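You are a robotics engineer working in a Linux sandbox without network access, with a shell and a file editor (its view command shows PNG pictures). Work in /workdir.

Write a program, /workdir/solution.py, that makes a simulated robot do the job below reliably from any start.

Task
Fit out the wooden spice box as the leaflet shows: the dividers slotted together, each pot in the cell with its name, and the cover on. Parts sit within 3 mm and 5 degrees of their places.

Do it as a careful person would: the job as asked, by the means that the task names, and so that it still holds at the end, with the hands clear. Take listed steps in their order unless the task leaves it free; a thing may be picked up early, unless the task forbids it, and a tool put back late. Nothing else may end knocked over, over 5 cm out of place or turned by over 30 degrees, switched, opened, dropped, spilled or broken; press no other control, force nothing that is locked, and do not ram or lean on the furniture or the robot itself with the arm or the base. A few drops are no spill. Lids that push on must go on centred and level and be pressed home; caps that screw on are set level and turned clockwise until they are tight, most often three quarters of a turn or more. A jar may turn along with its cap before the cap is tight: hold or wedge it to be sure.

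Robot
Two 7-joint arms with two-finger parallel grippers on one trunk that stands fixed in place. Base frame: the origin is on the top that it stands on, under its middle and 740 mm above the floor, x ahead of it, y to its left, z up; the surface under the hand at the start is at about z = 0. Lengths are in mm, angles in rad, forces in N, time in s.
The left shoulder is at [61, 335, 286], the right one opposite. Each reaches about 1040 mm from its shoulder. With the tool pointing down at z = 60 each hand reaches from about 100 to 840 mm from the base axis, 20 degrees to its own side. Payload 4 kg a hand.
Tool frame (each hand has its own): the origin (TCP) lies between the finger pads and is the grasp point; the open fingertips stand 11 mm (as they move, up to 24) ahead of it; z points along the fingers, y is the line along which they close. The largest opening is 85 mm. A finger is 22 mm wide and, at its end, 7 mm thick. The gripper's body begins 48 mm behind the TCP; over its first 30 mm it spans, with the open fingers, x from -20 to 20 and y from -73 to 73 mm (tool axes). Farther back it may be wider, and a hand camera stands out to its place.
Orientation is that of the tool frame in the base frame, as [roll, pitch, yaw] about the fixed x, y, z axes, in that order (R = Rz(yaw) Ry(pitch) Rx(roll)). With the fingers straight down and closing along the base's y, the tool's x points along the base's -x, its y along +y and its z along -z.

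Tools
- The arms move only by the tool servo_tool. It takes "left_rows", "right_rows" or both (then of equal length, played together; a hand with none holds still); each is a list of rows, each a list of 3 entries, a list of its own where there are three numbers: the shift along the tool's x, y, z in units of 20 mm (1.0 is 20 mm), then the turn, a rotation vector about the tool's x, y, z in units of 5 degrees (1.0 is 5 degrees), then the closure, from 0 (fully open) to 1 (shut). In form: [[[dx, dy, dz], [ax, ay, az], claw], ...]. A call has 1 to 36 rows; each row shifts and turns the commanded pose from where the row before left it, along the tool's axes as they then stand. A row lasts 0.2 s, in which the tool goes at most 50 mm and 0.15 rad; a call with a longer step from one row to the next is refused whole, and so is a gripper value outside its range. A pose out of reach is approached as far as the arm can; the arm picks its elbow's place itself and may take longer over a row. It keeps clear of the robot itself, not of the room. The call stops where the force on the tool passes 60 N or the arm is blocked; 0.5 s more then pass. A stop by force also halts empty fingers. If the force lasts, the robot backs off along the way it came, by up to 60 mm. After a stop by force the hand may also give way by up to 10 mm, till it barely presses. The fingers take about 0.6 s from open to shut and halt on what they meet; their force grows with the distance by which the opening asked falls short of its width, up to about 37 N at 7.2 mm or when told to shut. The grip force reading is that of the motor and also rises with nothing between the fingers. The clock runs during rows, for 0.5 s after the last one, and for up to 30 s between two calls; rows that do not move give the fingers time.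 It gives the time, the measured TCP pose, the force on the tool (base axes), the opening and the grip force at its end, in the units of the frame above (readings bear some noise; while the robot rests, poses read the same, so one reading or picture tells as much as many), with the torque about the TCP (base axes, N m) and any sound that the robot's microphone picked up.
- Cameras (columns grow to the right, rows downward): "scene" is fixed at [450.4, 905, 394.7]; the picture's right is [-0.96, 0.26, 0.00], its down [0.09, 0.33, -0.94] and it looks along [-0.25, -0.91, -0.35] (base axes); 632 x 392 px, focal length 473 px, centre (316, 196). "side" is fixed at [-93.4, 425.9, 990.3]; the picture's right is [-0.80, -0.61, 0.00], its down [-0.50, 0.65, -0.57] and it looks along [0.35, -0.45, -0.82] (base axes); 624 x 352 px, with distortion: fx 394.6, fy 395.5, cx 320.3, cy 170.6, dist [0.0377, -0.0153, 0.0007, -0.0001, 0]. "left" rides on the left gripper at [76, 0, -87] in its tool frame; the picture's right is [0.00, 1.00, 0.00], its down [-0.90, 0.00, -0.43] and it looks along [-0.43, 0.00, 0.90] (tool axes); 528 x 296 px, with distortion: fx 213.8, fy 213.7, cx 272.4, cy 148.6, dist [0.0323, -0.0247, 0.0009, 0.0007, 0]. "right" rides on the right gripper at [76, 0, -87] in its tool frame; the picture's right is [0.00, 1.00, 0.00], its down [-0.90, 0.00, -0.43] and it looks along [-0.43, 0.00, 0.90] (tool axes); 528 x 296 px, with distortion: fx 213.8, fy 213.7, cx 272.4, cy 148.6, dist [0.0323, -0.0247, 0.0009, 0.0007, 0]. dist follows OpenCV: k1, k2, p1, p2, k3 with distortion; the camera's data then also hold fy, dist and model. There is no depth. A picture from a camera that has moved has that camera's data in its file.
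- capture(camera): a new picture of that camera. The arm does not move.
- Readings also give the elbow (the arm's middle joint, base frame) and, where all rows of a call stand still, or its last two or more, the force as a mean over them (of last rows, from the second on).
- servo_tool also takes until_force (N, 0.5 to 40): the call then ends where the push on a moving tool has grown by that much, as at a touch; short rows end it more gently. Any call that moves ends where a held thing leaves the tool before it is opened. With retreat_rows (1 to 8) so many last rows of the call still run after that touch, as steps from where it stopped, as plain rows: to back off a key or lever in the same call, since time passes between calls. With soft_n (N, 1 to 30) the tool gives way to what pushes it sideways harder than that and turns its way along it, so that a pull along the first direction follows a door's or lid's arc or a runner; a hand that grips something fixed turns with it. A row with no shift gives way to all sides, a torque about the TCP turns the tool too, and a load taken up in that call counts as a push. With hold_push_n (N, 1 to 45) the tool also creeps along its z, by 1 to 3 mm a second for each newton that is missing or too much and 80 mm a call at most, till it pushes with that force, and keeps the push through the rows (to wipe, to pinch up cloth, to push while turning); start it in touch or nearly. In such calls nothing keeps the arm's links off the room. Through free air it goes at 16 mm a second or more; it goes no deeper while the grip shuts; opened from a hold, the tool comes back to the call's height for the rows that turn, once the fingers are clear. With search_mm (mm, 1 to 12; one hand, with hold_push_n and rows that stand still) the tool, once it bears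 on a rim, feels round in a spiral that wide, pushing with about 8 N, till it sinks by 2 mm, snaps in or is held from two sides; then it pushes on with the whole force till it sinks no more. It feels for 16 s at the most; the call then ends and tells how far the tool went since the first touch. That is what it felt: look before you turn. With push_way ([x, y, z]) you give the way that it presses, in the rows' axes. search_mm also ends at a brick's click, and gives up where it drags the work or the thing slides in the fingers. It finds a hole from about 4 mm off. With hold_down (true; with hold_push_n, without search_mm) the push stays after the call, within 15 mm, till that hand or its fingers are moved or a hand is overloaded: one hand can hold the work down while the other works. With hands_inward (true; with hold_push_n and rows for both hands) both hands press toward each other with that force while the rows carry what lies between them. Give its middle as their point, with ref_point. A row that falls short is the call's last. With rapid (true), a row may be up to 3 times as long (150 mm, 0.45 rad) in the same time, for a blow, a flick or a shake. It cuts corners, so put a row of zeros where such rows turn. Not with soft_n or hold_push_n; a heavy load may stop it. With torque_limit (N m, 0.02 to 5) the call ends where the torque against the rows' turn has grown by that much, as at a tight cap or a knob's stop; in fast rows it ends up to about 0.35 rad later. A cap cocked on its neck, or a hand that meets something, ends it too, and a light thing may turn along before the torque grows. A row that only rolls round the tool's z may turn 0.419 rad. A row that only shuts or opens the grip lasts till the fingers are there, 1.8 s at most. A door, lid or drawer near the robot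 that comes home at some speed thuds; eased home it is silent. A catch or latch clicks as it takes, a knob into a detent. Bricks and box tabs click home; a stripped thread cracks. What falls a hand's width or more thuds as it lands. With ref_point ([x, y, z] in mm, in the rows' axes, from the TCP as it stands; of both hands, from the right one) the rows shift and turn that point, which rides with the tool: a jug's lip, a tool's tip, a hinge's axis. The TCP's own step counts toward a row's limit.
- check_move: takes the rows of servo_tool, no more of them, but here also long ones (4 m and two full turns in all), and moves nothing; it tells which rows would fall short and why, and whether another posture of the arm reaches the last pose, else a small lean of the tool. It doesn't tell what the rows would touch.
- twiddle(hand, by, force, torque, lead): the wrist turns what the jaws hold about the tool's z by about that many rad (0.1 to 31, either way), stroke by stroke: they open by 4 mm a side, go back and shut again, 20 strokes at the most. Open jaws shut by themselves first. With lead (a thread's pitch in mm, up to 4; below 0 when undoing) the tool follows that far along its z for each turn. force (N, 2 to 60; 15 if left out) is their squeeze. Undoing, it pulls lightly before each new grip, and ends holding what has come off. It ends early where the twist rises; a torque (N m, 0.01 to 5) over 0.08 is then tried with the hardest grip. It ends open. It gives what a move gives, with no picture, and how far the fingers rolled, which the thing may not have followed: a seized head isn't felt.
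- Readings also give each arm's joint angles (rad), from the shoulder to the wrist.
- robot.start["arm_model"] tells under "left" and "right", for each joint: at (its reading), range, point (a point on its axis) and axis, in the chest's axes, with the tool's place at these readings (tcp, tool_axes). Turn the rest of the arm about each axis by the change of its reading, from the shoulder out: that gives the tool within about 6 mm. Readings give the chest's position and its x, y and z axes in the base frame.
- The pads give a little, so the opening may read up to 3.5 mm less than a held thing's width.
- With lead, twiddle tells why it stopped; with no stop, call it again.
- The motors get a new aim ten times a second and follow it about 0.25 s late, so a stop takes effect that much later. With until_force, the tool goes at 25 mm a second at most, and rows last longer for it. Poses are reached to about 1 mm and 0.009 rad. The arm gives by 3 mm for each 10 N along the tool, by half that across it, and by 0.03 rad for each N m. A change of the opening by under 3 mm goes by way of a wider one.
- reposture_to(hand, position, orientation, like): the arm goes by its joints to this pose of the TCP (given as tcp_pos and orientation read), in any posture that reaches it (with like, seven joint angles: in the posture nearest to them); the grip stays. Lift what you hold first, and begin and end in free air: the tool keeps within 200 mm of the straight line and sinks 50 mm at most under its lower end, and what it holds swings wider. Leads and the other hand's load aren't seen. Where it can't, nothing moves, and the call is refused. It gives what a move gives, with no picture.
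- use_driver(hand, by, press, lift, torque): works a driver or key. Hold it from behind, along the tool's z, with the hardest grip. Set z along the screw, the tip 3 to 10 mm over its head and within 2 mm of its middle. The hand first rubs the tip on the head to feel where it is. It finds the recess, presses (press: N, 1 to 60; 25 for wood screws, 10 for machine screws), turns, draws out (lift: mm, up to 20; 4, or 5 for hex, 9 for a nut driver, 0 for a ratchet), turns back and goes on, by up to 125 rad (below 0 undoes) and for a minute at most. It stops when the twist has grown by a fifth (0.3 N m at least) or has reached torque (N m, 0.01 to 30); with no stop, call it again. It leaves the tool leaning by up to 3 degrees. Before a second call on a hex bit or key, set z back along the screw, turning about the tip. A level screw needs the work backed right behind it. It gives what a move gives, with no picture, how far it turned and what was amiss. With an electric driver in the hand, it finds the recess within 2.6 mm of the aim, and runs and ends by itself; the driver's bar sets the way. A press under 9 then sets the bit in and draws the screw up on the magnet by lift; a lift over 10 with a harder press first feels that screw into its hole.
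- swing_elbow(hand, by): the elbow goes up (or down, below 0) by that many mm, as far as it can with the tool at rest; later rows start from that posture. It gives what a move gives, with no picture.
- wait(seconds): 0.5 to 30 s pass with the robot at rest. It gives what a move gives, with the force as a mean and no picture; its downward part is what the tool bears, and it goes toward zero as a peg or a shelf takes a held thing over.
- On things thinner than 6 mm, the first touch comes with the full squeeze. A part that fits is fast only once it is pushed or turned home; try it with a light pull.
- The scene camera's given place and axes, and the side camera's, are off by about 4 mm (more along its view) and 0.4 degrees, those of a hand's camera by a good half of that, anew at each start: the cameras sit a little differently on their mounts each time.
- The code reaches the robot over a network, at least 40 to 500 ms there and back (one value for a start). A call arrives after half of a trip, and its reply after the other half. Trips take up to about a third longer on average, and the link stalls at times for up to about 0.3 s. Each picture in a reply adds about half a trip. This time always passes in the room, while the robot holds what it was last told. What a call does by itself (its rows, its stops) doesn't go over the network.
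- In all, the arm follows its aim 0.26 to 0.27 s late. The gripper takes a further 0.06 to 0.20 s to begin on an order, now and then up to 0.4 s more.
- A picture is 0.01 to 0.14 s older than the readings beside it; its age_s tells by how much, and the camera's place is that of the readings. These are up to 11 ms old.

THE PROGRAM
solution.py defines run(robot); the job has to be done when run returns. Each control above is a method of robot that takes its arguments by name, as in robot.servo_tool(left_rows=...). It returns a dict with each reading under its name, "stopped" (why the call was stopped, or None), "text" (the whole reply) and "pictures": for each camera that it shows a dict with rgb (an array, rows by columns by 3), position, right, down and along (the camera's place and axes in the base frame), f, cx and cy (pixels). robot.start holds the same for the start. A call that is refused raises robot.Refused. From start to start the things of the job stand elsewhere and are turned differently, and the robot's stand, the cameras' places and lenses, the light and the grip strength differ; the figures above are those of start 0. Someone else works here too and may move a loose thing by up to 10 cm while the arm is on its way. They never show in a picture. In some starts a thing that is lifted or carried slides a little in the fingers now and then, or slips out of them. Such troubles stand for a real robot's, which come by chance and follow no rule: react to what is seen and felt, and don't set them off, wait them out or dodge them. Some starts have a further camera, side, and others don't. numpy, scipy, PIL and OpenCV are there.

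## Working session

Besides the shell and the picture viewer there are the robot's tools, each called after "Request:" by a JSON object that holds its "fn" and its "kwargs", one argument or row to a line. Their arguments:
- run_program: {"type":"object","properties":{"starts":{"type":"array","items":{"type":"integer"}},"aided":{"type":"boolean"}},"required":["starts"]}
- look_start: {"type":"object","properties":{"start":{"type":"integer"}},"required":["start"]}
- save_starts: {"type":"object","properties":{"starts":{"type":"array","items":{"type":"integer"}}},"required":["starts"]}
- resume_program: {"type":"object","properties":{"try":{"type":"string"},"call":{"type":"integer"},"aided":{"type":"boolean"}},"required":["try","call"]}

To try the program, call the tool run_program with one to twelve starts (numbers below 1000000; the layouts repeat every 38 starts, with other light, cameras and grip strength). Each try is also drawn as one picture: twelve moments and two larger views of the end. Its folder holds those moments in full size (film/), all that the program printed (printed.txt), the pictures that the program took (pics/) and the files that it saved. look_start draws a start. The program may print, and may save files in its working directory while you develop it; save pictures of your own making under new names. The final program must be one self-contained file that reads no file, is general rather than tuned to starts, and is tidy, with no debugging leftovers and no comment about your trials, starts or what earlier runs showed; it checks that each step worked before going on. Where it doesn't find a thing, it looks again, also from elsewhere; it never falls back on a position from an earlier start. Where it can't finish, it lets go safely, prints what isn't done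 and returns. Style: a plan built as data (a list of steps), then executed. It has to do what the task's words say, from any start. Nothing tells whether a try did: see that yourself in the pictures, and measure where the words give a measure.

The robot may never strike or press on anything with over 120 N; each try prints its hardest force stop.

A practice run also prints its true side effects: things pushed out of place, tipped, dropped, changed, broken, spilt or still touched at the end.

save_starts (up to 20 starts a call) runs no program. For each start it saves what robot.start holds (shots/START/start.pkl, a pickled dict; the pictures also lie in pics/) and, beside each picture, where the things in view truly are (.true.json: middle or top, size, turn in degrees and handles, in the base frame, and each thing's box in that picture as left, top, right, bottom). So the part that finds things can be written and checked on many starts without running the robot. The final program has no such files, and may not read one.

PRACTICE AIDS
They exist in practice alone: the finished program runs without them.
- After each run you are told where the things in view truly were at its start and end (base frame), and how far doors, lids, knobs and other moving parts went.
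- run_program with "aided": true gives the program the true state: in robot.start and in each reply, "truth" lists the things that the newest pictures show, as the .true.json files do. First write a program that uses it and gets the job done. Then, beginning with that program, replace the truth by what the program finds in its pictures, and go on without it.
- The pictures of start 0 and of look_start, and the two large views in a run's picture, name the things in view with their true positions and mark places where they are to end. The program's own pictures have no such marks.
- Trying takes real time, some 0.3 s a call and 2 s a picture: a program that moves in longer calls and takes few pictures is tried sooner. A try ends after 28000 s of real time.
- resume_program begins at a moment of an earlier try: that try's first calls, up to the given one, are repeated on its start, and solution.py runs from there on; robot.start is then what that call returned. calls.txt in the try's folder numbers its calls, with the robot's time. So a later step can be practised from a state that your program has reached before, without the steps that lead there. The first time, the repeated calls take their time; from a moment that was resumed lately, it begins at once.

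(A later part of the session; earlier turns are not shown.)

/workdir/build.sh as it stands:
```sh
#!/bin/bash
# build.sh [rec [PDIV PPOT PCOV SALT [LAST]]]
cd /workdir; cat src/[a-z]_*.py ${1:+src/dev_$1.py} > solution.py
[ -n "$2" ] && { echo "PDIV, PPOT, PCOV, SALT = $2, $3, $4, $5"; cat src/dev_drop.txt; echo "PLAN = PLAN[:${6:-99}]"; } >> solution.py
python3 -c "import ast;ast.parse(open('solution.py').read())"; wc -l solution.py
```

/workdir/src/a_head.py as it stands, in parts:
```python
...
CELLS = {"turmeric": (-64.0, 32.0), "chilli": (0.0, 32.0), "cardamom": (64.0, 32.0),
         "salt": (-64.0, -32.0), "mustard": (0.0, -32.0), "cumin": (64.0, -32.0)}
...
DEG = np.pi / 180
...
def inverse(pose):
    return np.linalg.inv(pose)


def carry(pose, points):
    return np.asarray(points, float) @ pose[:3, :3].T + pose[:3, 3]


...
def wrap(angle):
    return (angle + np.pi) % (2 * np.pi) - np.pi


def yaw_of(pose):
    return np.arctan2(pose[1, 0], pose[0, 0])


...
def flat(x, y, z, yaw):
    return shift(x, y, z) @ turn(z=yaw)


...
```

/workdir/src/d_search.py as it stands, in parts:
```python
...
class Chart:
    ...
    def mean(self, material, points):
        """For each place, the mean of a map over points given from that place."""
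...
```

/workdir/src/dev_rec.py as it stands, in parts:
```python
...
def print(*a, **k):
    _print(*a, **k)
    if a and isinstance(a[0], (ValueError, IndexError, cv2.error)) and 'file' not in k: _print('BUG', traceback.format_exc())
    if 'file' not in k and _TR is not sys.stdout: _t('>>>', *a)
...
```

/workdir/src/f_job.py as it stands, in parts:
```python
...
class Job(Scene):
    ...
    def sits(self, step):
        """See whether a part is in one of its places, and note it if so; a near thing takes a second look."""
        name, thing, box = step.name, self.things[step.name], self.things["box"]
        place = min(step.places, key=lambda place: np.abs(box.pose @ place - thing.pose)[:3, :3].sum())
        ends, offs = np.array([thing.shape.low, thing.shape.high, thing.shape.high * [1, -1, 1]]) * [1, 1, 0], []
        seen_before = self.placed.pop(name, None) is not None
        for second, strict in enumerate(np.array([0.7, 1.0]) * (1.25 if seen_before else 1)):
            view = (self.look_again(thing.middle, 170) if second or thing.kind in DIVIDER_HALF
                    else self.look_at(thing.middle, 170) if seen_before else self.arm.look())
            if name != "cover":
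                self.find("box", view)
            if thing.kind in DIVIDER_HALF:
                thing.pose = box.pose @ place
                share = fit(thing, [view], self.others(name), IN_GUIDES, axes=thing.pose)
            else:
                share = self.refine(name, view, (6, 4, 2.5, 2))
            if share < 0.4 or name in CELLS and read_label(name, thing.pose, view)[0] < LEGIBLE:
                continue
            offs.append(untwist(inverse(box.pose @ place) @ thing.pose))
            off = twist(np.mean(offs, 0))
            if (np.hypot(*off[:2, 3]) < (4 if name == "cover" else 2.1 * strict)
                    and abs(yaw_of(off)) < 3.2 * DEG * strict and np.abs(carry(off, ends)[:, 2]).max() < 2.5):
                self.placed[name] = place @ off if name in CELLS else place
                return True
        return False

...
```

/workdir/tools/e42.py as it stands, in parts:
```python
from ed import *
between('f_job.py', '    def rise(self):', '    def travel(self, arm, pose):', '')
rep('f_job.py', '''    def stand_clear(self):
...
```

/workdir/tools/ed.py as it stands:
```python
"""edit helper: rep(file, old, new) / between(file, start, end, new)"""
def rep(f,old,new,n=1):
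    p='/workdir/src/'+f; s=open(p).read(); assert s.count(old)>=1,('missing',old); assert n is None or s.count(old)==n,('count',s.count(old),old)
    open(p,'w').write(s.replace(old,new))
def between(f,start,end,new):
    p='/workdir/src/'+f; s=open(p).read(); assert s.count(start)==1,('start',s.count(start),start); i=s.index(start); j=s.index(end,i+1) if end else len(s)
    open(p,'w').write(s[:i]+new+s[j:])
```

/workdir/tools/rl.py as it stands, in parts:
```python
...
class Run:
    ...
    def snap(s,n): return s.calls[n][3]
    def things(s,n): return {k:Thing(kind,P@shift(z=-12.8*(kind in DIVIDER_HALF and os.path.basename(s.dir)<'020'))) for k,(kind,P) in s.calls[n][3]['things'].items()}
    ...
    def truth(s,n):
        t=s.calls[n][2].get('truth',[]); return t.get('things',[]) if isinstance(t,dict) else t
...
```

Request:
{"fn": "run_program", "kwargs": {
  "starts": [94,96,97,98,100,101,102,104,105,107,108,110]
}}

```text
start 94: the program ran to its end; ended at 689 s after 394 calls; force stops 0; side effects: none; picture: runs/033_start94/film.png
truly, at the start (base frame, mm): wooden spice box middle [335.0, -130.0, 19.0], turned -90.0 degrees; long divider middle [410.0, 339.0, 25.0], turned -92.0 degrees; short divider middle [362.0, 340.0, 25.0], turned -92.0 degrees; short divider middle [458.0, 337.0, 25.0], turned -92.0 degrees; turmeric pot middle [489.0, -369.0, 36.0], turned 29.0 degrees; chilli pot middle [475.0, -502.0, 36.0], turned -83.0 degrees; cardamom pot middle [385.0, -574.0, 24.0], turned -18.0 degrees; salt pot middle [242.0, -329.0, 24.0], turned -128.0 degrees; mustard pot middle [271.0, -421.0, 24.0], turned -35.0 degrees; cumin pot middle [315.0, -325.0, 31.0], turned 10.0 degrees; glazed cover middle [346.0, 119.0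, 42.0], turned 166.0 degrees; spice box leaflet middle [630.0, -29.0, 133.0], turned -84.0 degrees; jar board middle [418.0, -395.0, 6.0], turned -88.0 degrees; divider board middle [406.0, 219.0, 11.0], turned -92.0 degrees
truly, at the end (base frame, mm): wooden spice box middle [335.0, -130.0, 19.0], turned -90.0 degrees; long divider middle [335.0, -130.0, 21.0], turned 90.0 degrees; short divider middle [335.0, -162.0, 21.0], turned 180.0 degrees; short divider middle [336.0, -98.0, 21.0], turned -180.0 degrees; turmeric pot middle [367.0, -67.0, 32.0], turned -91.0 degrees; chilli pot middle [366.0, -131.0, 32.0], turned -90.0 degrees; cardamom pot middle [366.0, -195.0, 32.0], turned -90.0 degrees; salt pot middle [304.0, -67.0, 32.0], turned -90.0 degrees; mustard pot middle [302.0, -130.0, 32.0], turned -90.0 degrees; cumin pot middle [303.0, -195.0, 32.0], turned -90.0 degrees; glazed cover middle [335.0, -129.0, 61.0], turned 90.0 degrees; jar board middle [418.0, -395.0, 6.0], turned -88.0 degrees
Done: install the long divider
Done: install the left divider
Done: install the right divider
Done: install the turmeric
Done: install the chilli
Done: install the cardamom
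Done: install the salt
Done: install the mustard
Done: install the cumin
Done: look over the turmeric
Done: look over the chilli
Done: look over the cardamom
Done: look over the salt
Done: look over the mustard
Done: look over the cumin
Done: install the cover
clock 689 calls 394 cpu 70

start 96: the program ran to its end; ended at 796 s after 369 calls; force stops 0; side effects: none; picture: runs/033_start96/film.png
truly, at the start (base frame, mm): wooden spice box middle [358.0, -337.0, 19.0], turned -106.0 degrees; long divider middle [117.0, 107.0, 25.0], turned -46.0 degrees; short divider middle [83.0, 73.0, 25.0], turned -46.0 degrees; short divider middle [152.0, 140.0, 25.0], turned -46.0 degrees; turmeric pot middle [556.0, -255.0, 24.0], turned -111.0 degrees; chilli pot middle [738.0, -572.0, 24.0], turned -174.0 degrees; cardamom pot middle [440.0, -139.0, 24.0], turned 142.0 degrees; salt pot middle [518.0, -190.0, 24.0], turned 139.0 degrees; mustard pot middle [656.0, -627.0, 24.0], turned -76.0 degrees; cumin pot middle [727.0, -471.0, 36.0], turned 129.0 degrees; glazed cover middle [279.0, -61.0, 42.0], turned -46.0 degrees; spice box leaflet middle [548.0, 3.0, 133.0], turned -43.0 degrees; jar board middle [644.0, -454.0, 6.0], turned -59.0 degrees
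truly, at the end (base frame, mm): wooden spice box middle [267.0, -367.0, 19.0], turned -105.0 degrees; long divider middle [268.0, -367.0, 21.0], turned 75.0 degrees; short divider middle [260.0, -398.0, 21.0], turned 165.0 degrees; short divider middle [276.0, -336.0, 21.0], turned -15.0 degrees; turmeric pot middle [316.0, -314.0, 32.0], turned -105.0 degrees; chilli pot middle [301.0, -375.0, 32.0], turned -105.0 degrees; cardamom pot middle [281.0, -437.0, 32.0], turned -105.0 degrees; salt pot middle [254.0, -296.0, 32.0], turned -105.0 degrees; mustard pot middle [235.0, -359.0, 32.0], turned -105.0 degrees; cumin pot middle [220.0, -420.0, 32.0], turned -104.0 degrees; glazed cover middle [267.0, -367.0, 61.0], turned -105.0 degrees
the box has moved
Done: install the long divider
Done: install the left divider
Done: install the right divider
Done: install the turmeric
Done: install the chilli
Done: install the cardamom
Done: install the salt
Done: install the mustard
the cumin is not between the fingers
Done: install the cumin
Done: look over the turmeric
Done: look over the chilli
Done: look over the cardamom
Done: look over the salt
Done: look over the mustard
Done: look over the cumin
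the cover is not between the fingers
Done: install the cover
clock 796 calls 369 cpu 74

start 97: the program ran to its end; ended at 744 s after 360 calls; force stops 0; side effects: none; picture: runs/033_start97/film.png
truly, at the start (base frame, mm): wooden spice box middle [292.0, -115.0, 19.0], turned 178.0 degrees; long divider middle [372.0, 386.0, 25.0], turned -91.0 degrees; short divider middle [324.0, 387.0, 25.0], turned -91.0 degrees; short divider middle [420.0, 385.0, 25.0], turned -91.0 degrees; turmeric pot middle [284.0, -502.0, 24.0], turned -147.0 degrees; chilli pot middle [425.0, -458.0, 36.0], turned 84.0 degrees; cardamom pot middle [492.0, -355.0, 24.0], turned -115.0 degrees; salt pot middle [334.0, -393.0, 36.0], turned -67.0 degrees; mustard pot middle [445.0, -277.0, 36.0], turned 172.0 degrees; cumin pot middle [237.0, -305.0, 24.0], turned 139.0 degrees; glazed cover middle [346.0, 195.0, 42.0], turned 5.0 degrees; spice box leaflet middle [580.0, 19.0, 133.0], turned -87.0 degrees; jar board middle [365.0, -350.0, 6.0], turned -90.0 degrees; divider board middle [370.0, 266.0, 11.0], turned -91.0 degrees
truly, at the end (base frame, mm): wooden spice box middle [293.0, -116.0, 19.0], turned 178.0 degrees; long divider middle [293.0, -116.0, 21.0], turned 178.0 degrees; short divider middle [261.0, -115.0, 21.0], turned 88.0 degrees; short divider middle [325.0, -117.0, 21.0], turned 88.0 degrees; turmeric pot middle [354.0, -150.0, 32.0], turned 177.0 degrees; chilli pot middle [292.0, -148.0, 32.0], turned 178.0 degrees; cardamom pot middle [227.0, -145.0, 32.0], turned 178.0 degrees; salt pot middle [358.0, -85.0, 32.0], turned 178.0 degrees; mustard pot middle [294.0, -85.0, 32.0], turned 179.0 degrees; cumin pot middle [229.0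, -82.0, 32.0], turned 178.0 degrees; glazed cover middle [292.0, -116.0, 61.0], turned -2.0 degrees
Done: install the long divider
Done: install the left divider
Done: install the right divider
Done: install the turmeric
Done: install the chilli
Done: install the cardamom
Done: install the salt
Done: install the mustard
Done: install the cumin
Done: look over the turmeric
Done: look over the chilli
Done: look over the cardamom
Done: look over the salt
Done: look over the mustard
Done: look over the cumin
the cover is not between the fingers
Done: install the cover
clock 744 calls 360 cpu 68

start 98: the program ran to its end; ended at 665 s after 330 calls; force stops 0; side effects: none; picture: runs/033_start98/film.png
truly, at the start (base frame, mm): wooden spice box middle [335.0, -130.0, 19.0], turned -90.0 degrees; long divider middle [423.0, 339.0, 25.0], turned -92.0 degrees; short divider middle [375.0, 341.0, 25.0], turned -92.0 degrees; short divider middle [471.0, 338.0, 25.0], turned -92.0 degrees; turmeric pot middle [457.0, -177.0, 24.0], turned -169.0 degrees; chilli pot middle [415.0, -516.0, 36.0], turned 100.0 degrees; cardamom pot middle [356.0, -408.0, 36.0], turned 59.0 degrees; salt pot middle [539.0, -359.0, 24.0], turned -24.0 degrees; mustard pot middle [543.0, -504.0, 24.0], turned -5.0 degrees; cumin pot middle [301.0, -482.0, 24.0], turned 95.0 degrees; glazed cover middle [294.0, 111.0, 38.0], turned 77.0 degrees; spice box leaflet middle [642.0, -75.0, 133.0], turned -93.0 degrees; jar board middle [415.0, -400.0, 6.0], turned -90.0 degrees; divider board middle [419.0, 219.0, 11.0], turned -92.0 degrees
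truly, at the end (base frame, mm): wooden spice box middle [335.0, -129.0, 19.0], turned -90.0 degrees; long divider middle [335.0, -129.0, 21.0], turned 90.0 degrees; short divider middle [335.0, -97.0, 21.0], turned -180.0 degrees; short divider middle [335.0, -161.0, 21.0], turned 0.0 degrees; turmeric pot middle [367.0, -65.0, 32.0], turned -90.0 degrees; chilli pot middle [368.0, -131.0, 32.0], turned -90.0 degrees; cardamom pot middle [367.0, -194.0, 32.0], turned -90.0 degrees; salt pot middle [303.0, -66.0, 32.0], turned -91.0 degrees; mustard pot middle [304.0, -129.0, 32.0], turned -90.0 degrees; cumin pot middle [302.0, -194.0, 32.0], turned -89.0 degrees; glazed cover middle [335.0, -129.0, 61.0], turned 90.0 degrees; jar board middle [415.0, -400.0, 6.0], turned -90.0 degrees
Done: install the long divider
Done: install the left divider
Done: install the right divider
Done: install the turmeric
Done: install the chilli
Done: install the cardamom
Done: install the salt
Done: install the mustard
Done: install the cumin
Done: look over the turmeric
Done: look over the chilli
Done: look over the cardamom
Done: look over the salt
Done: look over the mustard
Done: look over the cumin
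Done: install the cover
clock 664 calls 330 cpu 57

start 100: the program ran to its end; ended at 592 s after 341 calls; force stops 0; side effects: none; picture: runs/033_start100/film.png
truly, at the start (base frame, mm): wooden spice box middle [331.0, -86.0, 19.0], turned 1.0 degrees; long divider middle [371.0, 385.0, 25.0], turned -89.0 degrees; short divider middle [323.0, 385.0, 25.0], turned -89.0 degrees; short divider middle [419.0, 386.0, 25.0], turned -89.0 degrees; turmeric pot middle [438.0, -417.0, 36.0], turned -21.0 degrees; chilli pot middle [306.0, -477.0, 36.0], turned 152.0 degrees; cardamom pot middle [491.0, -315.0, 24.0], turned -148.0 degrees; salt pot middle [294.0, -386.0, 36.0], turned 71.0 degrees; mustard pot middle [439.0, -517.0, 29.0], turned 55.0 degrees; cumin pot middle [212.0, -289.0, 24.0], turned 150.0 degrees; glazed cover middle [246.0, 155.0, 38.0], turned -2.0 degrees; spice box leaflet middle [586.0, -18.0, 133.0], turned -90.0 degrees; jar board middle [353.0, -368.0, 6.0], turned -88.0 degrees; divider board middle [373.0, 265.0, 11.0], turned -89.0 degrees
truly, at the end (base frame, mm): wooden spice box middle [331.0, -86.0, 19.0], turned 1.0 degrees; long divider middle [331.0, -86.0, 21.0], turned -179.0 degrees; short divider middle [363.0, -85.0, 21.0], turned 92.0 degrees; short divider middle [299.0, -86.0, 21.0], turned 91.0 degrees; turmeric pot middle [265.0, -56.0, 32.0], turned 2.0 degrees; chilli pot middle [331.0, -54.0, 32.0], turned 2.0 degrees; cardamom pot middle [394.0, -52.0, 32.0], turned 1.0 degrees; salt pot middle [269.0, -120.0, 32.0], turned 2.0 degrees; mustard pot middle [331.0, -119.0, 32.0], turned 1.0 degrees; cumin pot middle [396.0, -117.0, 32.0], turned 1.0 degrees; glazed cover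 middle [331.0, -86.0, 61.0], turned 2.0 degrees
Done: install the long divider
Done: install the left divider
Done: install the right divider
Done: install the turmeric
Done: install the chilli
Done: install the cardamom
Done: install the salt
Done: install the mustard
Done: install the cumin
Done: look over the turmeric
Done: look over the chilli
Done: look over the cardamom
Done: look over the salt
Done: look over the mustard
Done: look over the cumin
Done: install the cover
clock 592 calls 341 cpu 59

start 101: the program ran to its end; ended at 533 s after 345 calls; force stops 0; side effects: none; picture: runs/033_start101/film.png
truly, at the start (base frame, mm): wooden spice box middle [339.0, -138.0, 19.0], turned -94.0 degrees; long divider middle [417.0, 341.0, 25.0], turned -89.0 degrees; short divider middle [369.0, 340.0, 25.0], turned -89.0 degrees; short divider middle [465.0, 342.0, 25.0], turned -89.0 degrees; turmeric pot middle [270.0, -464.0, 24.0], turned -154.0 degrees; chilli pot middle [492.0, -477.0, 36.0], turned -159.0 degrees; cardamom pot middle [362.0, -488.0, 36.0], turned 37.0 degrees; salt pot middle [292.0, -346.0, 24.0], turned 145.0 degrees; mustard pot middle [484.0, -208.0, 24.0], turned -152.0 degrees; cumin pot middle [512.0, -570.0, 30.0], turned -70.0 degrees; glazed cover middle [262.0, 171.0, 36.0], turned 103.0 degrees; spice box leaflet middle [631.0, -127.0, 133.0], turned -90.0 degrees; divider board middle [419.0, 221.0, 11.0], turned -89.0 degrees; jar board middle [421.0, -426.0, 6.0], turned -88.0 degrees
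truly, at the end (base frame, mm): wooden spice box middle [339.0, -137.0, 19.0], turned -94.0 degrees; long divider middle [339.0, -137.0, 21.0], turned -95.0 degrees; short divider middle [337.0, -169.0, 21.0], turned -4.0 degrees; short divider middle [342.0, -106.0, 21.0], turned 176.0 degrees; turmeric pot middle [377.0, -76.0, 32.0], turned -94.0 degrees; chilli pot middle [371.0, -138.0, 32.0], turned -94.0 degrees; cardamom pot middle [365.0, -203.0, 32.0], turned -95.0 degrees; salt pot middle [312.0, -70.0, 32.0], turned -94.0 degrees; mustard pot middle [308.0, -134.0, 32.0], turned -95.0 degrees; cumin pot middle [303.0, -199.0, 32.0], turned -94.0 degrees; glazed cover middle [340.0, -137.0, 61.0], turned 86.0 degrees; jar board middle [421.0, -426.0, 6.0], turned -88.0 degrees
Done: install the long divider
Done: install the left divider
Done: install the right divider
Done: install the turmeric
Done: install the chilli
the cardamom has moved
Done: install the cardamom
Done: install the salt
Done: install the mustard
Done: install the cumin
Done: look over the turmeric
Done: look over the chilli
Done: look over the cardamom
Done: look over the salt
Done: look over the mustard
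Done: look over the cumin
Done: install the cover
clock 533 calls 345 cpu 58

start 102: the program ran to its end; ended at 537 s after 320 calls; force stops 0; side effects: none; picture: runs/033_start102/film.png
truly, at the start (base frame, mm): wooden spice box middle [362.0, -139.0, 19.0], turned -178.0 degrees; long divider middle [422.0, 348.0, 25.0], turned -93.0 degrees; short divider middle [374.0, 351.0, 25.0], turned -93.0 degrees; short divider middle [470.0, 345.0, 25.0], turned -93.0 degrees; turmeric pot middle [440.0, -388.0, 36.0], turned 100.0 degrees; chilli pot middle [527.0, -517.0, 24.0], turned -56.0 degrees; cardamom pot middle [549.0, -350.0, 24.0], turned -86.0 degrees; salt pot middle [354.0, -320.0, 36.0], turned -141.0 degrees; mustard pot middle [248.0, -303.0, 24.0], turned 56.0 degrees; cumin pot middle [276.0, -479.0, 24.0], turned 134.0 degrees; glazed cover middle [234.0, 155.0, 36.0], turned -18.0 degrees; jar board middle [415.0, -400.0, 6.0], turned -90.0 degrees; spice box leaflet middle [625.0, -11.0, 133.0], turned -91.0 degrees; divider board middle [416.0, 228.0, 11.0], turned -93.0 degrees
truly, at the end (base frame, mm): wooden spice box middle [362.0, -139.0, 19.0], turned -178.0 degrees; long divider middle [362.0, -139.0, 21.0], turned -178.0 degrees; short divider middle [330.0, -140.0, 21.0], turned 92.0 degrees; short divider middle [394.0, -138.0, 21.0], turned 92.0 degrees; turmeric pot middle [428.0, -169.0, 32.0], turned -178.0 degrees; chilli pot middle [363.0, -171.0, 32.0], turned -178.0 degrees; cardamom pot middle [299.0, -174.0, 32.0], turned -179.0 degrees; salt pot middle [425.0, -104.0, 32.0], turned -177.0 degrees; mustard pot middle [360.0, -107.0, 32.0], turned -179.0 degrees; cumin pot middle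 [298.0, -109.0, 32.0], turned -179.0 degrees; glazed cover middle [363.0, -138.0, 61.0], turned 2.0 degrees; jar board middle [415.0, -400.0, 6.0], turned -90.0 degrees
Done: install the long divider
Done: install the left divider
Done: install the right divider
Done: install the turmeric
Done: install the chilli
Done: install the cardamom
Done: install the salt
Done: install the mustard
Done: install the cumin
Done: look over the turmeric
Done: look over the chilli
Done: look over the cardamom
Done: look over the salt
Done: look over the mustard
Done: look over the cumin
the cover has moved
Done: install the cover
clock 537 calls 320 cpu 55

start 104: the program ran to its end; ended at 667 s after 351 calls; force stops 0; side effects: none; picture: runs/033_start104/film.png
truly, at the start (base frame, mm): wooden spice box middle [349.0, -120.0, 19.0], turned 168.0 degrees; long divider middle [411.0, 348.0, 25.0], turned -95.0 degrees; short divider middle [363.0, 353.0, 25.0], turned -95.0 degrees; short divider middle [459.0, 344.0, 25.0], turned -95.0 degrees; turmeric pot middle [443.0, -366.0, 36.0], turned 119.0 degrees; chilli pot middle [343.0, -514.0, 36.0], turned -157.0 degrees; cardamom pot middle [544.0, -381.0, 24.0], turned 112.0 degrees; salt pot middle [252.0, -303.0, 24.0], turned 7.0 degrees; mustard pot middle [424.0, -522.0, 36.0], turned 105.0 degrees; cumin pot middle [306.0, -410.0, 30.0], turned -24.0 degrees; glazed cover middle [209.0, 122.0, 36.0], turned 173.0 degrees; spice box leaflet middle [627.0, -28.0, 133.0], turned -92.0 degrees; jar board middle [413.0, -406.0, 6.0], turned -91.0 degrees; divider board middle [400.0, 229.0, 11.0], turned -95.0 degrees
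truly, at the end (base frame, mm): wooden spice box middle [349.0, -120.0, 19.0], turned 168.0 degrees; long divider middle [349.0, -120.0, 21.0], turned 168.0 degrees; short divider middle [317.0, -114.0, 21.0], turned 78.0 degrees; short divider middle [380.0, -126.0, 21.0], turned 78.0 degrees; turmeric pot middle [406.0, -165.0, 32.0], turned 167.0 degrees; chilli pot middle [341.0, -152.0, 32.0], turned 168.0 degrees; cardamom pot middle [281.0, -139.0, 32.0], turned 167.0 degrees; salt pot middle [419.0, -102.0, 32.0], turned 167.0 degrees; mustard pot middle [356.0, -88.0, 32.0], turned 168.0 degrees; cumin pot middle [293.0, -76.0, 32.0], turned 168.0 degrees; glazed cover middle [349.0, -120.0, 61.0], turned 168.0 degrees; jar board middle [413.0, -406.0, 6.0], turned -91.0 degrees
Done: install the long divider
Done: install the left divider
Done: install the right divider
Done: install the turmeric
Done: install the chilli
Done: install the cardamom
the salt has moved
Done: install the salt
Done: install the mustard
Done: install the cumin
Done: look over the turmeric
Done: look over the chilli
Done: look over the cardamom
Done: look over the salt
Done: look over the mustard
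Done: look over the cumin
Done: install the cover
clock 667 calls 351 cpu 64

start 105: the program ran to its end; ended at 565 s after 329 calls; force stops 0; side effects: none; picture: runs/033_start105/film.png
truly, at the start (base frame, mm): wooden spice box middle [335.0, -130.0, 19.0], turned -90.0 degrees; long divider middle [410.0, 339.0, 25.0], turned -89.0 degrees; short divider middle [362.0, 338.0, 25.0], turned -89.0 degrees; short divider middle [458.0, 340.0, 25.0], turned -89.0 degrees; turmeric pot middle [351.0, -492.0, 36.0], turned 74.0 degrees; chilli pot middle [467.0, -235.0, 24.0], turned -133.0 degrees; cardamom pot middle [459.0, -104.0, 24.0], turned 105.0 degrees; salt pot middle [341.0, -574.0, 24.0], turned 66.0 degrees; mustard pot middle [260.0, -415.0, 24.0], turned 2.0 degrees; cumin pot middle [261.0, -297.0, 24.0], turned 55.0 degrees; glazed cover middle [330.0, 147.0, 41.0], turned -178.0 degrees; spice box leaflet middle [636.0, -87.0, 133.0], turned -86.0 degrees; divider board middle [413.0, 219.0, 11.0], turned -89.0 degrees; jar board middle [415.0, -400.0, 6.0], turned -90.0 degrees
truly, at the end (base frame, mm): wooden spice box middle [335.0, -130.0, 19.0], turned -90.0 degrees; long divider middle [335.0, -130.0, 21.0], turned -90.0 degrees; short divider middle [335.0, -162.0, 21.0], turned 0.0 degrees; short divider middle [335.0, -98.0, 21.0], turned 180.0 degrees; turmeric pot middle [368.0, -67.0, 32.0], turned -90.0 degrees; chilli pot middle [368.0, -130.0, 32.0], turned -90.0 degrees; cardamom pot middle [367.0, -194.0, 32.0], turned -91.0 degrees; salt pot middle [303.0, -66.0, 32.0], turned -89.0 degrees; mustard pot middle [303.0, -132.0, 32.0], turned -89.0 degrees; cumin pot middle [303.0, -195.0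, 32.0], turned -89.0 degrees; glazed cover middle [336.0, -131.0, 61.0], turned 90.0 degrees; jar board middle [415.0, -400.0, 6.0], turned -90.0 degrees
Done: install the long divider
Done: install the left divider
Done: install the right divider
the turmeric has moved
Done: install the turmeric
Done: install the chilli
Done: install the cardamom
Done: install the salt
Done: install the mustard
Done: install the cumin
Done: look over the turmeric
Done: look over the chilli
Done: look over the cardamom
Done: look over the salt
Done: look over the mustard
Done: look over the cumin
Done: install the cover
clock 565 calls 329 cpu 60

start 107: the program ran to its end; ended at 598 s after 333 calls; force stops 0; side effects: none; picture: runs/033_start107/film.png
truly, at the start (base frame, mm): wooden spice box middle [339.0, -141.0, 19.0], turned -90.0 degrees; long divider middle [432.0, 342.0, 25.0], turned -91.0 degrees; short divider middle [384.0, 343.0, 25.0], turned -91.0 degrees; short divider middle [480.0, 342.0, 25.0], turned -91.0 degrees; turmeric pot middle [527.0, -363.0, 29.0], turned -101.0 degrees; chilli pot middle [420.0, -371.0, 36.0], turned 66.0 degrees; cardamom pot middle [488.0, -148.0, 24.0], turned -142.0 degrees; salt pot middle [297.0, -372.0, 24.0], turned -131.0 degrees; mustard pot middle [498.0, -468.0, 36.0], turned -99.0 degrees; cumin pot middle [476.0, -579.0, 24.0], turned 16.0 degrees; glazed cover middle [256.0, 192.0, 36.0], turned 177.0 degrees; spice box leaflet middle [650.0, -72.0, 133.0], turned -90.0 degrees; divider board middle [430.0, 222.0, 11.0], turned -91.0 degrees; jar board middle [415.0, -400.0, 6.0], turned -90.0 degrees
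truly, at the end (base frame, mm): wooden spice box middle [338.0, -141.0, 19.0], turned -90.0 degrees; long divider middle [338.0, -141.0, 21.0], turned 90.0 degrees; short divider middle [338.0, -109.0, 21.0], turned 180.0 degrees; short divider middle [337.0, -174.0, 21.0], turned 0.0 degrees; turmeric pot middle [370.0, -78.0, 32.0], turned -90.0 degrees; chilli pot middle [370.0, -143.0, 32.0], turned -90.0 degrees; cardamom pot middle [370.0, -206.0, 32.0], turned -90.0 degrees; salt pot middle [306.0, -76.0, 32.0], turned -91.0 degrees; mustard pot middle [307.0, -142.0, 32.0], turned -91.0 degrees; cumin pot middle [306.0, -206.0, 32.0], turned -90.0 degrees; glazed cover middle [338.0, -141.0, 61.0], turned 90.0 degrees; jar board middle [415.0, -400.0, 6.0], turned -90.0 degrees
Done: install the long divider
Done: install the left divider
Done: install the right divider
Done: install the turmeric
Done: install the chilli
Done: install the cardamom
Done: install the salt
Done: install the mustard
Done: install the cumin
Done: look over the turmeric
Done: look over the chilli
Done: look over the cardamom
Done: look over the salt
Done: look over the mustard
Done: look over the cumin
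Done: install the cover
clock 598 calls 333 cpu 60

start 108: the program ran to its end; ended at 655 s after 367 calls; force stops 0; side effects: none; picture: runs/033_start108/film.png
truly, at the start (base frame, mm): wooden spice box middle [235.0, -129.0, 19.0], turned -87.0 degrees; long divider middle [289.0, 352.0, 25.0], turned -87.0 degrees; short divider middle [241.0, 350.0, 25.0], turned -87.0 degrees; short divider middle [337.0, 355.0, 25.0], turned -87.0 degrees; turmeric pot middle [322.0, -566.0, 24.0], turned -149.0 degrees; chilli pot middle [322.0, -410.0, 36.0], turned 46.0 degrees; cardamom pot middle [451.0, -359.0, 24.0], turned 125.0 degrees; salt pot middle [370.0, -176.0, 24.0], turned -120.0 degrees; mustard pot middle [197.0, -540.0, 24.0], turned 156.0 degrees; cumin pot middle [158.0, -287.0, 24.0], turned 162.0 degrees; glazed cover middle [186.0, 110.0, 39.0], turned -1.0 degrees; spice box leaflet middle [541.0, -33.0, 133.0], turned -89.0 degrees; jar board middle [315.0, -400.0, 6.0], turned -90.0 degrees
truly, at the end (base frame, mm): wooden spice box middle [235.0, -129.0, 19.0], turned -88.0 degrees; long divider middle [236.0, -129.0, 21.0], turned 92.0 degrees; short divider middle [237.0, -161.0, 21.0], turned 2.0 degrees; short divider middle [234.0, -98.0, 21.0], turned 2.0 degrees; turmeric pot middle [263.0, -64.0, 32.0], turned -88.0 degrees; chilli pot middle [267.0, -129.0, 32.0], turned -87.0 degrees; cardamom pot middle [270.0, -192.0, 32.0], turned -88.0 degrees; salt pot middle [200.0, -66.0, 32.0], turned -89.0 degrees; mustard pot middle [203.0, -133.0, 32.0], turned -88.0 degrees; cumin pot middle [206.0, -193.0, 32.0], turned -87.0 degrees; glazed cover middle [236.0, -129.0, 61.0], turned -88.0 degrees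; jar board middle [315.0, -400.0, 6.0], turned -90.0 degrees
Done: install the long divider
Done: install the left divider
Done: install the right divider
Done: install the turmeric
Done: install the chilli
Done: install the cardamom
Done: install the salt
Done: install the mustard
Done: install the cumin
Done: look over the turmeric
Done: look over the chilli
Done: look over the cardamom
Done: look over the salt
Done: look over the mustard
Done: look over the cumin
Done: install the cover
clock 655 calls 367 cpu 68

start 110: the program ran to its end; ended at 563 s after 355 calls; force stops 0; side effects: none; picture: runs/033_start110/film.png
truly, at the start (base frame, mm): wooden spice box middle [280.0, -128.0, 19.0], turned 39.0 degrees; long divider middle [428.0, 353.0, 25.0], turned -88.0 degrees; short divider middle [380.0, 351.0, 25.0], turned -88.0 degrees; short divider middle [476.0, 355.0, 25.0], turned -88.0 degrees; turmeric pot middle [473.0, -262.0, 32.0], turned -137.0 degrees; chilli pot middle [446.0, -198.0, 24.0], turned -89.0 degrees; cardamom pot middle [345.0, -422.0, 36.0], turned -173.0 degrees; salt pot middle [350.0, -498.0, 36.0], turned 150.0 degrees; mustard pot middle [543.0, -496.0, 24.0], turned -133.0 degrees; cumin pot middle [288.0, -334.0, 24.0], turned 29.0 degrees; glazed cover middle [275.0, 103.0, 36.0], turned 178.0 degrees; spice box leaflet middle [642.0, -79.0, 133.0], turned -89.0 degrees; jar board middle [415.0, -400.0, 6.0], turned -90.0 degrees; divider board middle [432.0, 233.0, 11.0], turned -88.0 degrees
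truly, at the end (base frame, mm): wooden spice box middle [280.0, -128.0, 19.0], turned 38.0 degrees; long divider middle [280.0, -128.0, 21.0], turned 38.0 degrees; short divider middle [305.0, -107.0, 21.0], turned -52.0 degrees; short divider middle [255.0, -147.0, 21.0], turned -52.0 degrees; turmeric pot middle [211.0, -142.0, 32.0], turned 39.0 degrees; chilli pot middle [261.0, -101.0, 32.0], turned 39.0 degrees; cardamom pot middle [310.0, -64.0, 32.0], turned 38.0 degrees; salt pot middle [248.0, -192.0, 32.0], turned 38.0 degrees; mustard pot middle [300.0, -152.0, 32.0], turned 39.0 degrees; cumin pot middle [348.0, -113.0, 32.0], turned 39.0 degrees; glazed cover middle [279.0, -127.0, 61.0], turned -142.0 degrees; jar board middle [415.0, -400.0, 6.0], turned -90.0 degrees
Done: install the long divider
Done: install the left divider
Done: install the right divider
Done: install the turmeric
Done: install the chilli
Done: install the cardamom
Done: install the salt
Done: install the mustard
Done: install the cumin
Done: look over the turmeric
Done: look over the chilli
Done: look over the cardamom
Done: look over the salt
Done: look over the mustard
Done: look over the cumin
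Done: install the cover
clock 563 calls 355 cpu 61
```

```bash
cd /workdir; ls runs/033_start108/film runs/033_start108/pics | head -30; tail -3 runs/033_start108/calls.txt; grep -E "line_up|sits|lower" runs/033_start108/trace.txt | grep -v "^#" | cut -c1-110 | sed -n 10,45p
```

```text
runs/033_start108/film:
00_0s.png
01_28s.png
02_63s.png
03_93s.png
04_123s.png
05_158s.png
06_216s.png
07_270s.png
08_334s.png
09_415s.png
10_548s.png
11_655s.png

runs/033_start108/pics:
000_left.json
000_left.png
000_right.json
000_right.png
000_scene.json
000_scene.png
000_side.json
000_side.png
008_left.json
008_left.png
010_left.json
010_left.png
014_right.json
014_right.png
018_right.json
365 650.9 s servo_tool
366 651.1 s capture
367 655.0 s servo_tool
    line_up height 5.1 err [ 0.2 -0.6  5.1 -0.1 -0.1 -0.9] (0.6s)
    lower True (0.0s)
    sits turmeric True [-1.  -1.9 -0.  -0.  -0.   0.1] (1.2s)
    line_up height 6.0 err [-0.4 -0.3  6.  -0.3 -0.3  1.2] (1.5s)
    lower True (0.0s)
    sits chilli True [ 0.7 -1.1 -0.  -0.  -0.   0.6] (0.7s)
    line_up height 6.0 err [-0.  -0.3  6.   0.  -0.1  0.1] (0.5s)
    lower True (0.0s)
    sits cardamom True [ 1.3 -0.5 -0.  -0.  -0.   0.7] (0.7s)
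    line_up height 6.0 err [-0.3 -0.2  6.   0.1 -0.2 -0.6] (0.8s)
    lower True (0.0s)
    sits salt True [-0.6 -0.4 -0.  -0.  -0.  -1.1] (0.7s)
    line_up height 7.5 err [ 0.3 -0.5  7.5  0.1 -0.2  0.1] (1.1s)
    lower True (0.0s)
    sits mustard True [ 1.5 -0.1 -0.1 -0.  -0.  -0. ] (1.6s)
    line_up height 5.3 err [-0.   0.2  5.3 -0.3  0.2 -0. ] (0.8s)
    lower True (0.0s)
    sits cumin False [-0.1  2.8 -0.  -0.  -0.   1.1] (1.6s)
    line_up height 6.6 err [-0.1 -0.3  6.6  0.  -0.2  0.3] (0.5s)
    lower True (0.0s)
    sits cumin True [-1.3 -0.3 -0.   0.   0.   0.2] (2.1s)
    sits turmeric True [-0.4 -1.3 -0.1  0.   0.  -0.7] (1.6s)
    sits chilli True [ 0.6 -0.5 -0.   0.   0.   0.6] (0.8s)
    sits cardamom False [-1.3  0.  -1.4 -0.8  0.3 -3.8] (1.6s)
    line_up height 5.2 err [-0.2 -0.1  5.2  0.3  0.1  0.7] (0.7s)
    lower True (0.0s)
    sits cardamom True [-1.1 -0.9 -1.9 -0.4  0.  -0.4] (0.8s)
    sits salt True [-0.3 -0.3 -0.   0.  -0.  -1.5] (0.8s)
    sits mustard True [ 1.4 -0.1 -0.   0.  -0.  -0.7] (0.9s)
    sits cumin True [-1.5 -0.  -0.   0.  -0.   0.4] (0.8s)
    line_up height 11.7 err [-0.4  0.1 11.7  0.1  0.1 -0.1] (1.6s)
    lower True (0.0s)
    sits cover True [-0.7  0.8  1.4 -0.   0.1 -0.1] (0.2s)
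```

```bash
cd /workdir/tools; cat > p42.py <<'EOF'
from rl import *
import glob,sys
rows=[]
for d in sorted(glob.glob('/workdir/runs/0[23][025]_*/rec.pkl')):
    run=d.split('/')[-2]
    if run[:3] not in('025','032'): continue
    R=Run(run); last={}
    for n in R.pics:
        for t in R.truth(n): last[t['name']]=t
    if not rows: print(last['salt pot'])
    b=last['wooden spice box']; B=flat(*b['centre'][:2],0,b['yaw']*DEG)
    T=R.things(R.pics[-1]); Be=T['box'].pose; Bm=flat(*b['centre'][:2],0,yaw_of(Be)); pl=R.snap(R.pics[-1])['placed']
    for nm in CELLS:
        if nm in pl:
            t=last[nm+' pot']; o=carry(inverse(Bm),t['centre'])[:2]-CELLS[nm]; e=pl[nm][:2,3]-CELLS[nm]; rows.append([*o,*e,wrap((t['yaw']-b['yaw'])*DEG)/DEG])
rows=np.array(rows); print(len(rows),'true mean',rows[:,:2].mean(0),'sd',rows[:,:2].std(0),'est sd',rows[:,2:4].std(0),'true-est sd',(rows[:,:2]-rows[:,2:4]).std(0),(rows[:,:2]-rows[:,2:4]).mean(0))
print(np.sort(np.hypot(rows[:,0],rows[:,1]))[-12:].round(2),np.sort(np.abs(rows[:,4]))[-8:])
EOF
python3 -W ignore p42.py
```

```text
{'name': 'salt pot', 'centre': [423.0, -66.0, 32.0], 'size': [50.0, 50.0, 48.0], 'yaw': 177.0, 'tilt': 0, 'foot_top_z': [8.0, 56.0]}
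126 true mean [-0.02  0.01] sd [0.93 0.87] est sd [0.77 0.78] true-est sd [0.5  0.47] [ 0.12 -0.05]
[2.08 2.08 2.14 2.17 2.17 2.19 2.25 2.25 2.27 2.3  2.38 2.38] [1. 1. 1. 1. 1. 2. 2. 2.]
```

```bash
cd /workdir/tools; python3 - <<'EOF'
from ed import *
rep('f_job.py','(1.25 if seen_before else 1)','(1.15 if seen_before else 1)')
EOF
cd ..; cp -r src hist/v17; ./build.sh rec; grep -E "sits .* False" runs/03[13]_*/trace.txt | cut -c1-120; grep -c "lower False" runs/03[13]_*/trace.txt | grep -v ":0"; grep -c "line_up height None" runs/03[13]_*/trace.txt | grep -v ":0"; grep -h "STOP" runs/03[13]_*/trace.txt | grep -v "lower>step\|left the tool\|straddle" | sed -E 's/ J \[[^]]*\]//; s/  +/ /g' | cut -c1-170
```

```text
2298 solution.py
runs/031_start83/trace.txt:    sits chilli False [-1.7 -1.9 -0.  -0.   0.   0.4] (1.7s)
runs/031_start93/trace.txt:    sits turmeric False [ 1.6 -0.1 -0.   0.  -0.  -0. ] (2.3s)
runs/033_start104/trace.txt:    sits cardamom False [-0.6  3.1 -0.1  0.  -0.   0. ] (1.7s)
runs/033_start105/trace.txt:    sits chilli False [ 0.1  3.5 -0.  -0.   0.   1.1] (1.7s)
runs/033_start107/trace.txt:    sits chilli False [-1.1  2.3 -0.   0.   0.  -0.1] (1.3s)
runs/033_start108/trace.txt:    sits cumin False [-0.1  2.8 -0.  -0.  -0.   1.1] (1.6s)
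runs/033_start108/trace.txt:    sits cardamom False [-1.3  0.  -1.4 -0.8  0.3 -3.8] (1.6s)
runs/033_start110/trace.txt:    sits salt False [ 2.1 -0.9 -0.  -0.  -0.  -0.1] (1.4s)
runs/033_start94/trace.txt:    sits cardamom False [-0.1 -2.5 -0.1 -0.   0.  -0.2] (1.4s)
runs/033_start94/trace.txt:    sits salt False [ 2.3  0.8 -0.1 -0.   0.   1.2] (1.5s)
runs/033_start96/trace.txt:    sits mustard False [-3.9  0.1 -0.  -0.  -0.  -0.4] (1.9s)
runs/033_start97/trace.txt:    sits cardamom False [-2.3 -1.2 -0.  -0.  -0.   0.2] (1.3s)
runs/031_start78/trace.txt:1
runs/033_start100/trace.txt:1
runs/033_start101/trace.txt:1
runs/033_start98/trace.txt:1
runs/033_start101/trace.txt:1
#330 587s install>set_aside>step r[20] [ 300.4 -595. 49.3] F [-0.7 -0.1 0.3] gap 50.2 STOP stopped in row 14 (right hand): the force on the tool changed by as much as was
```

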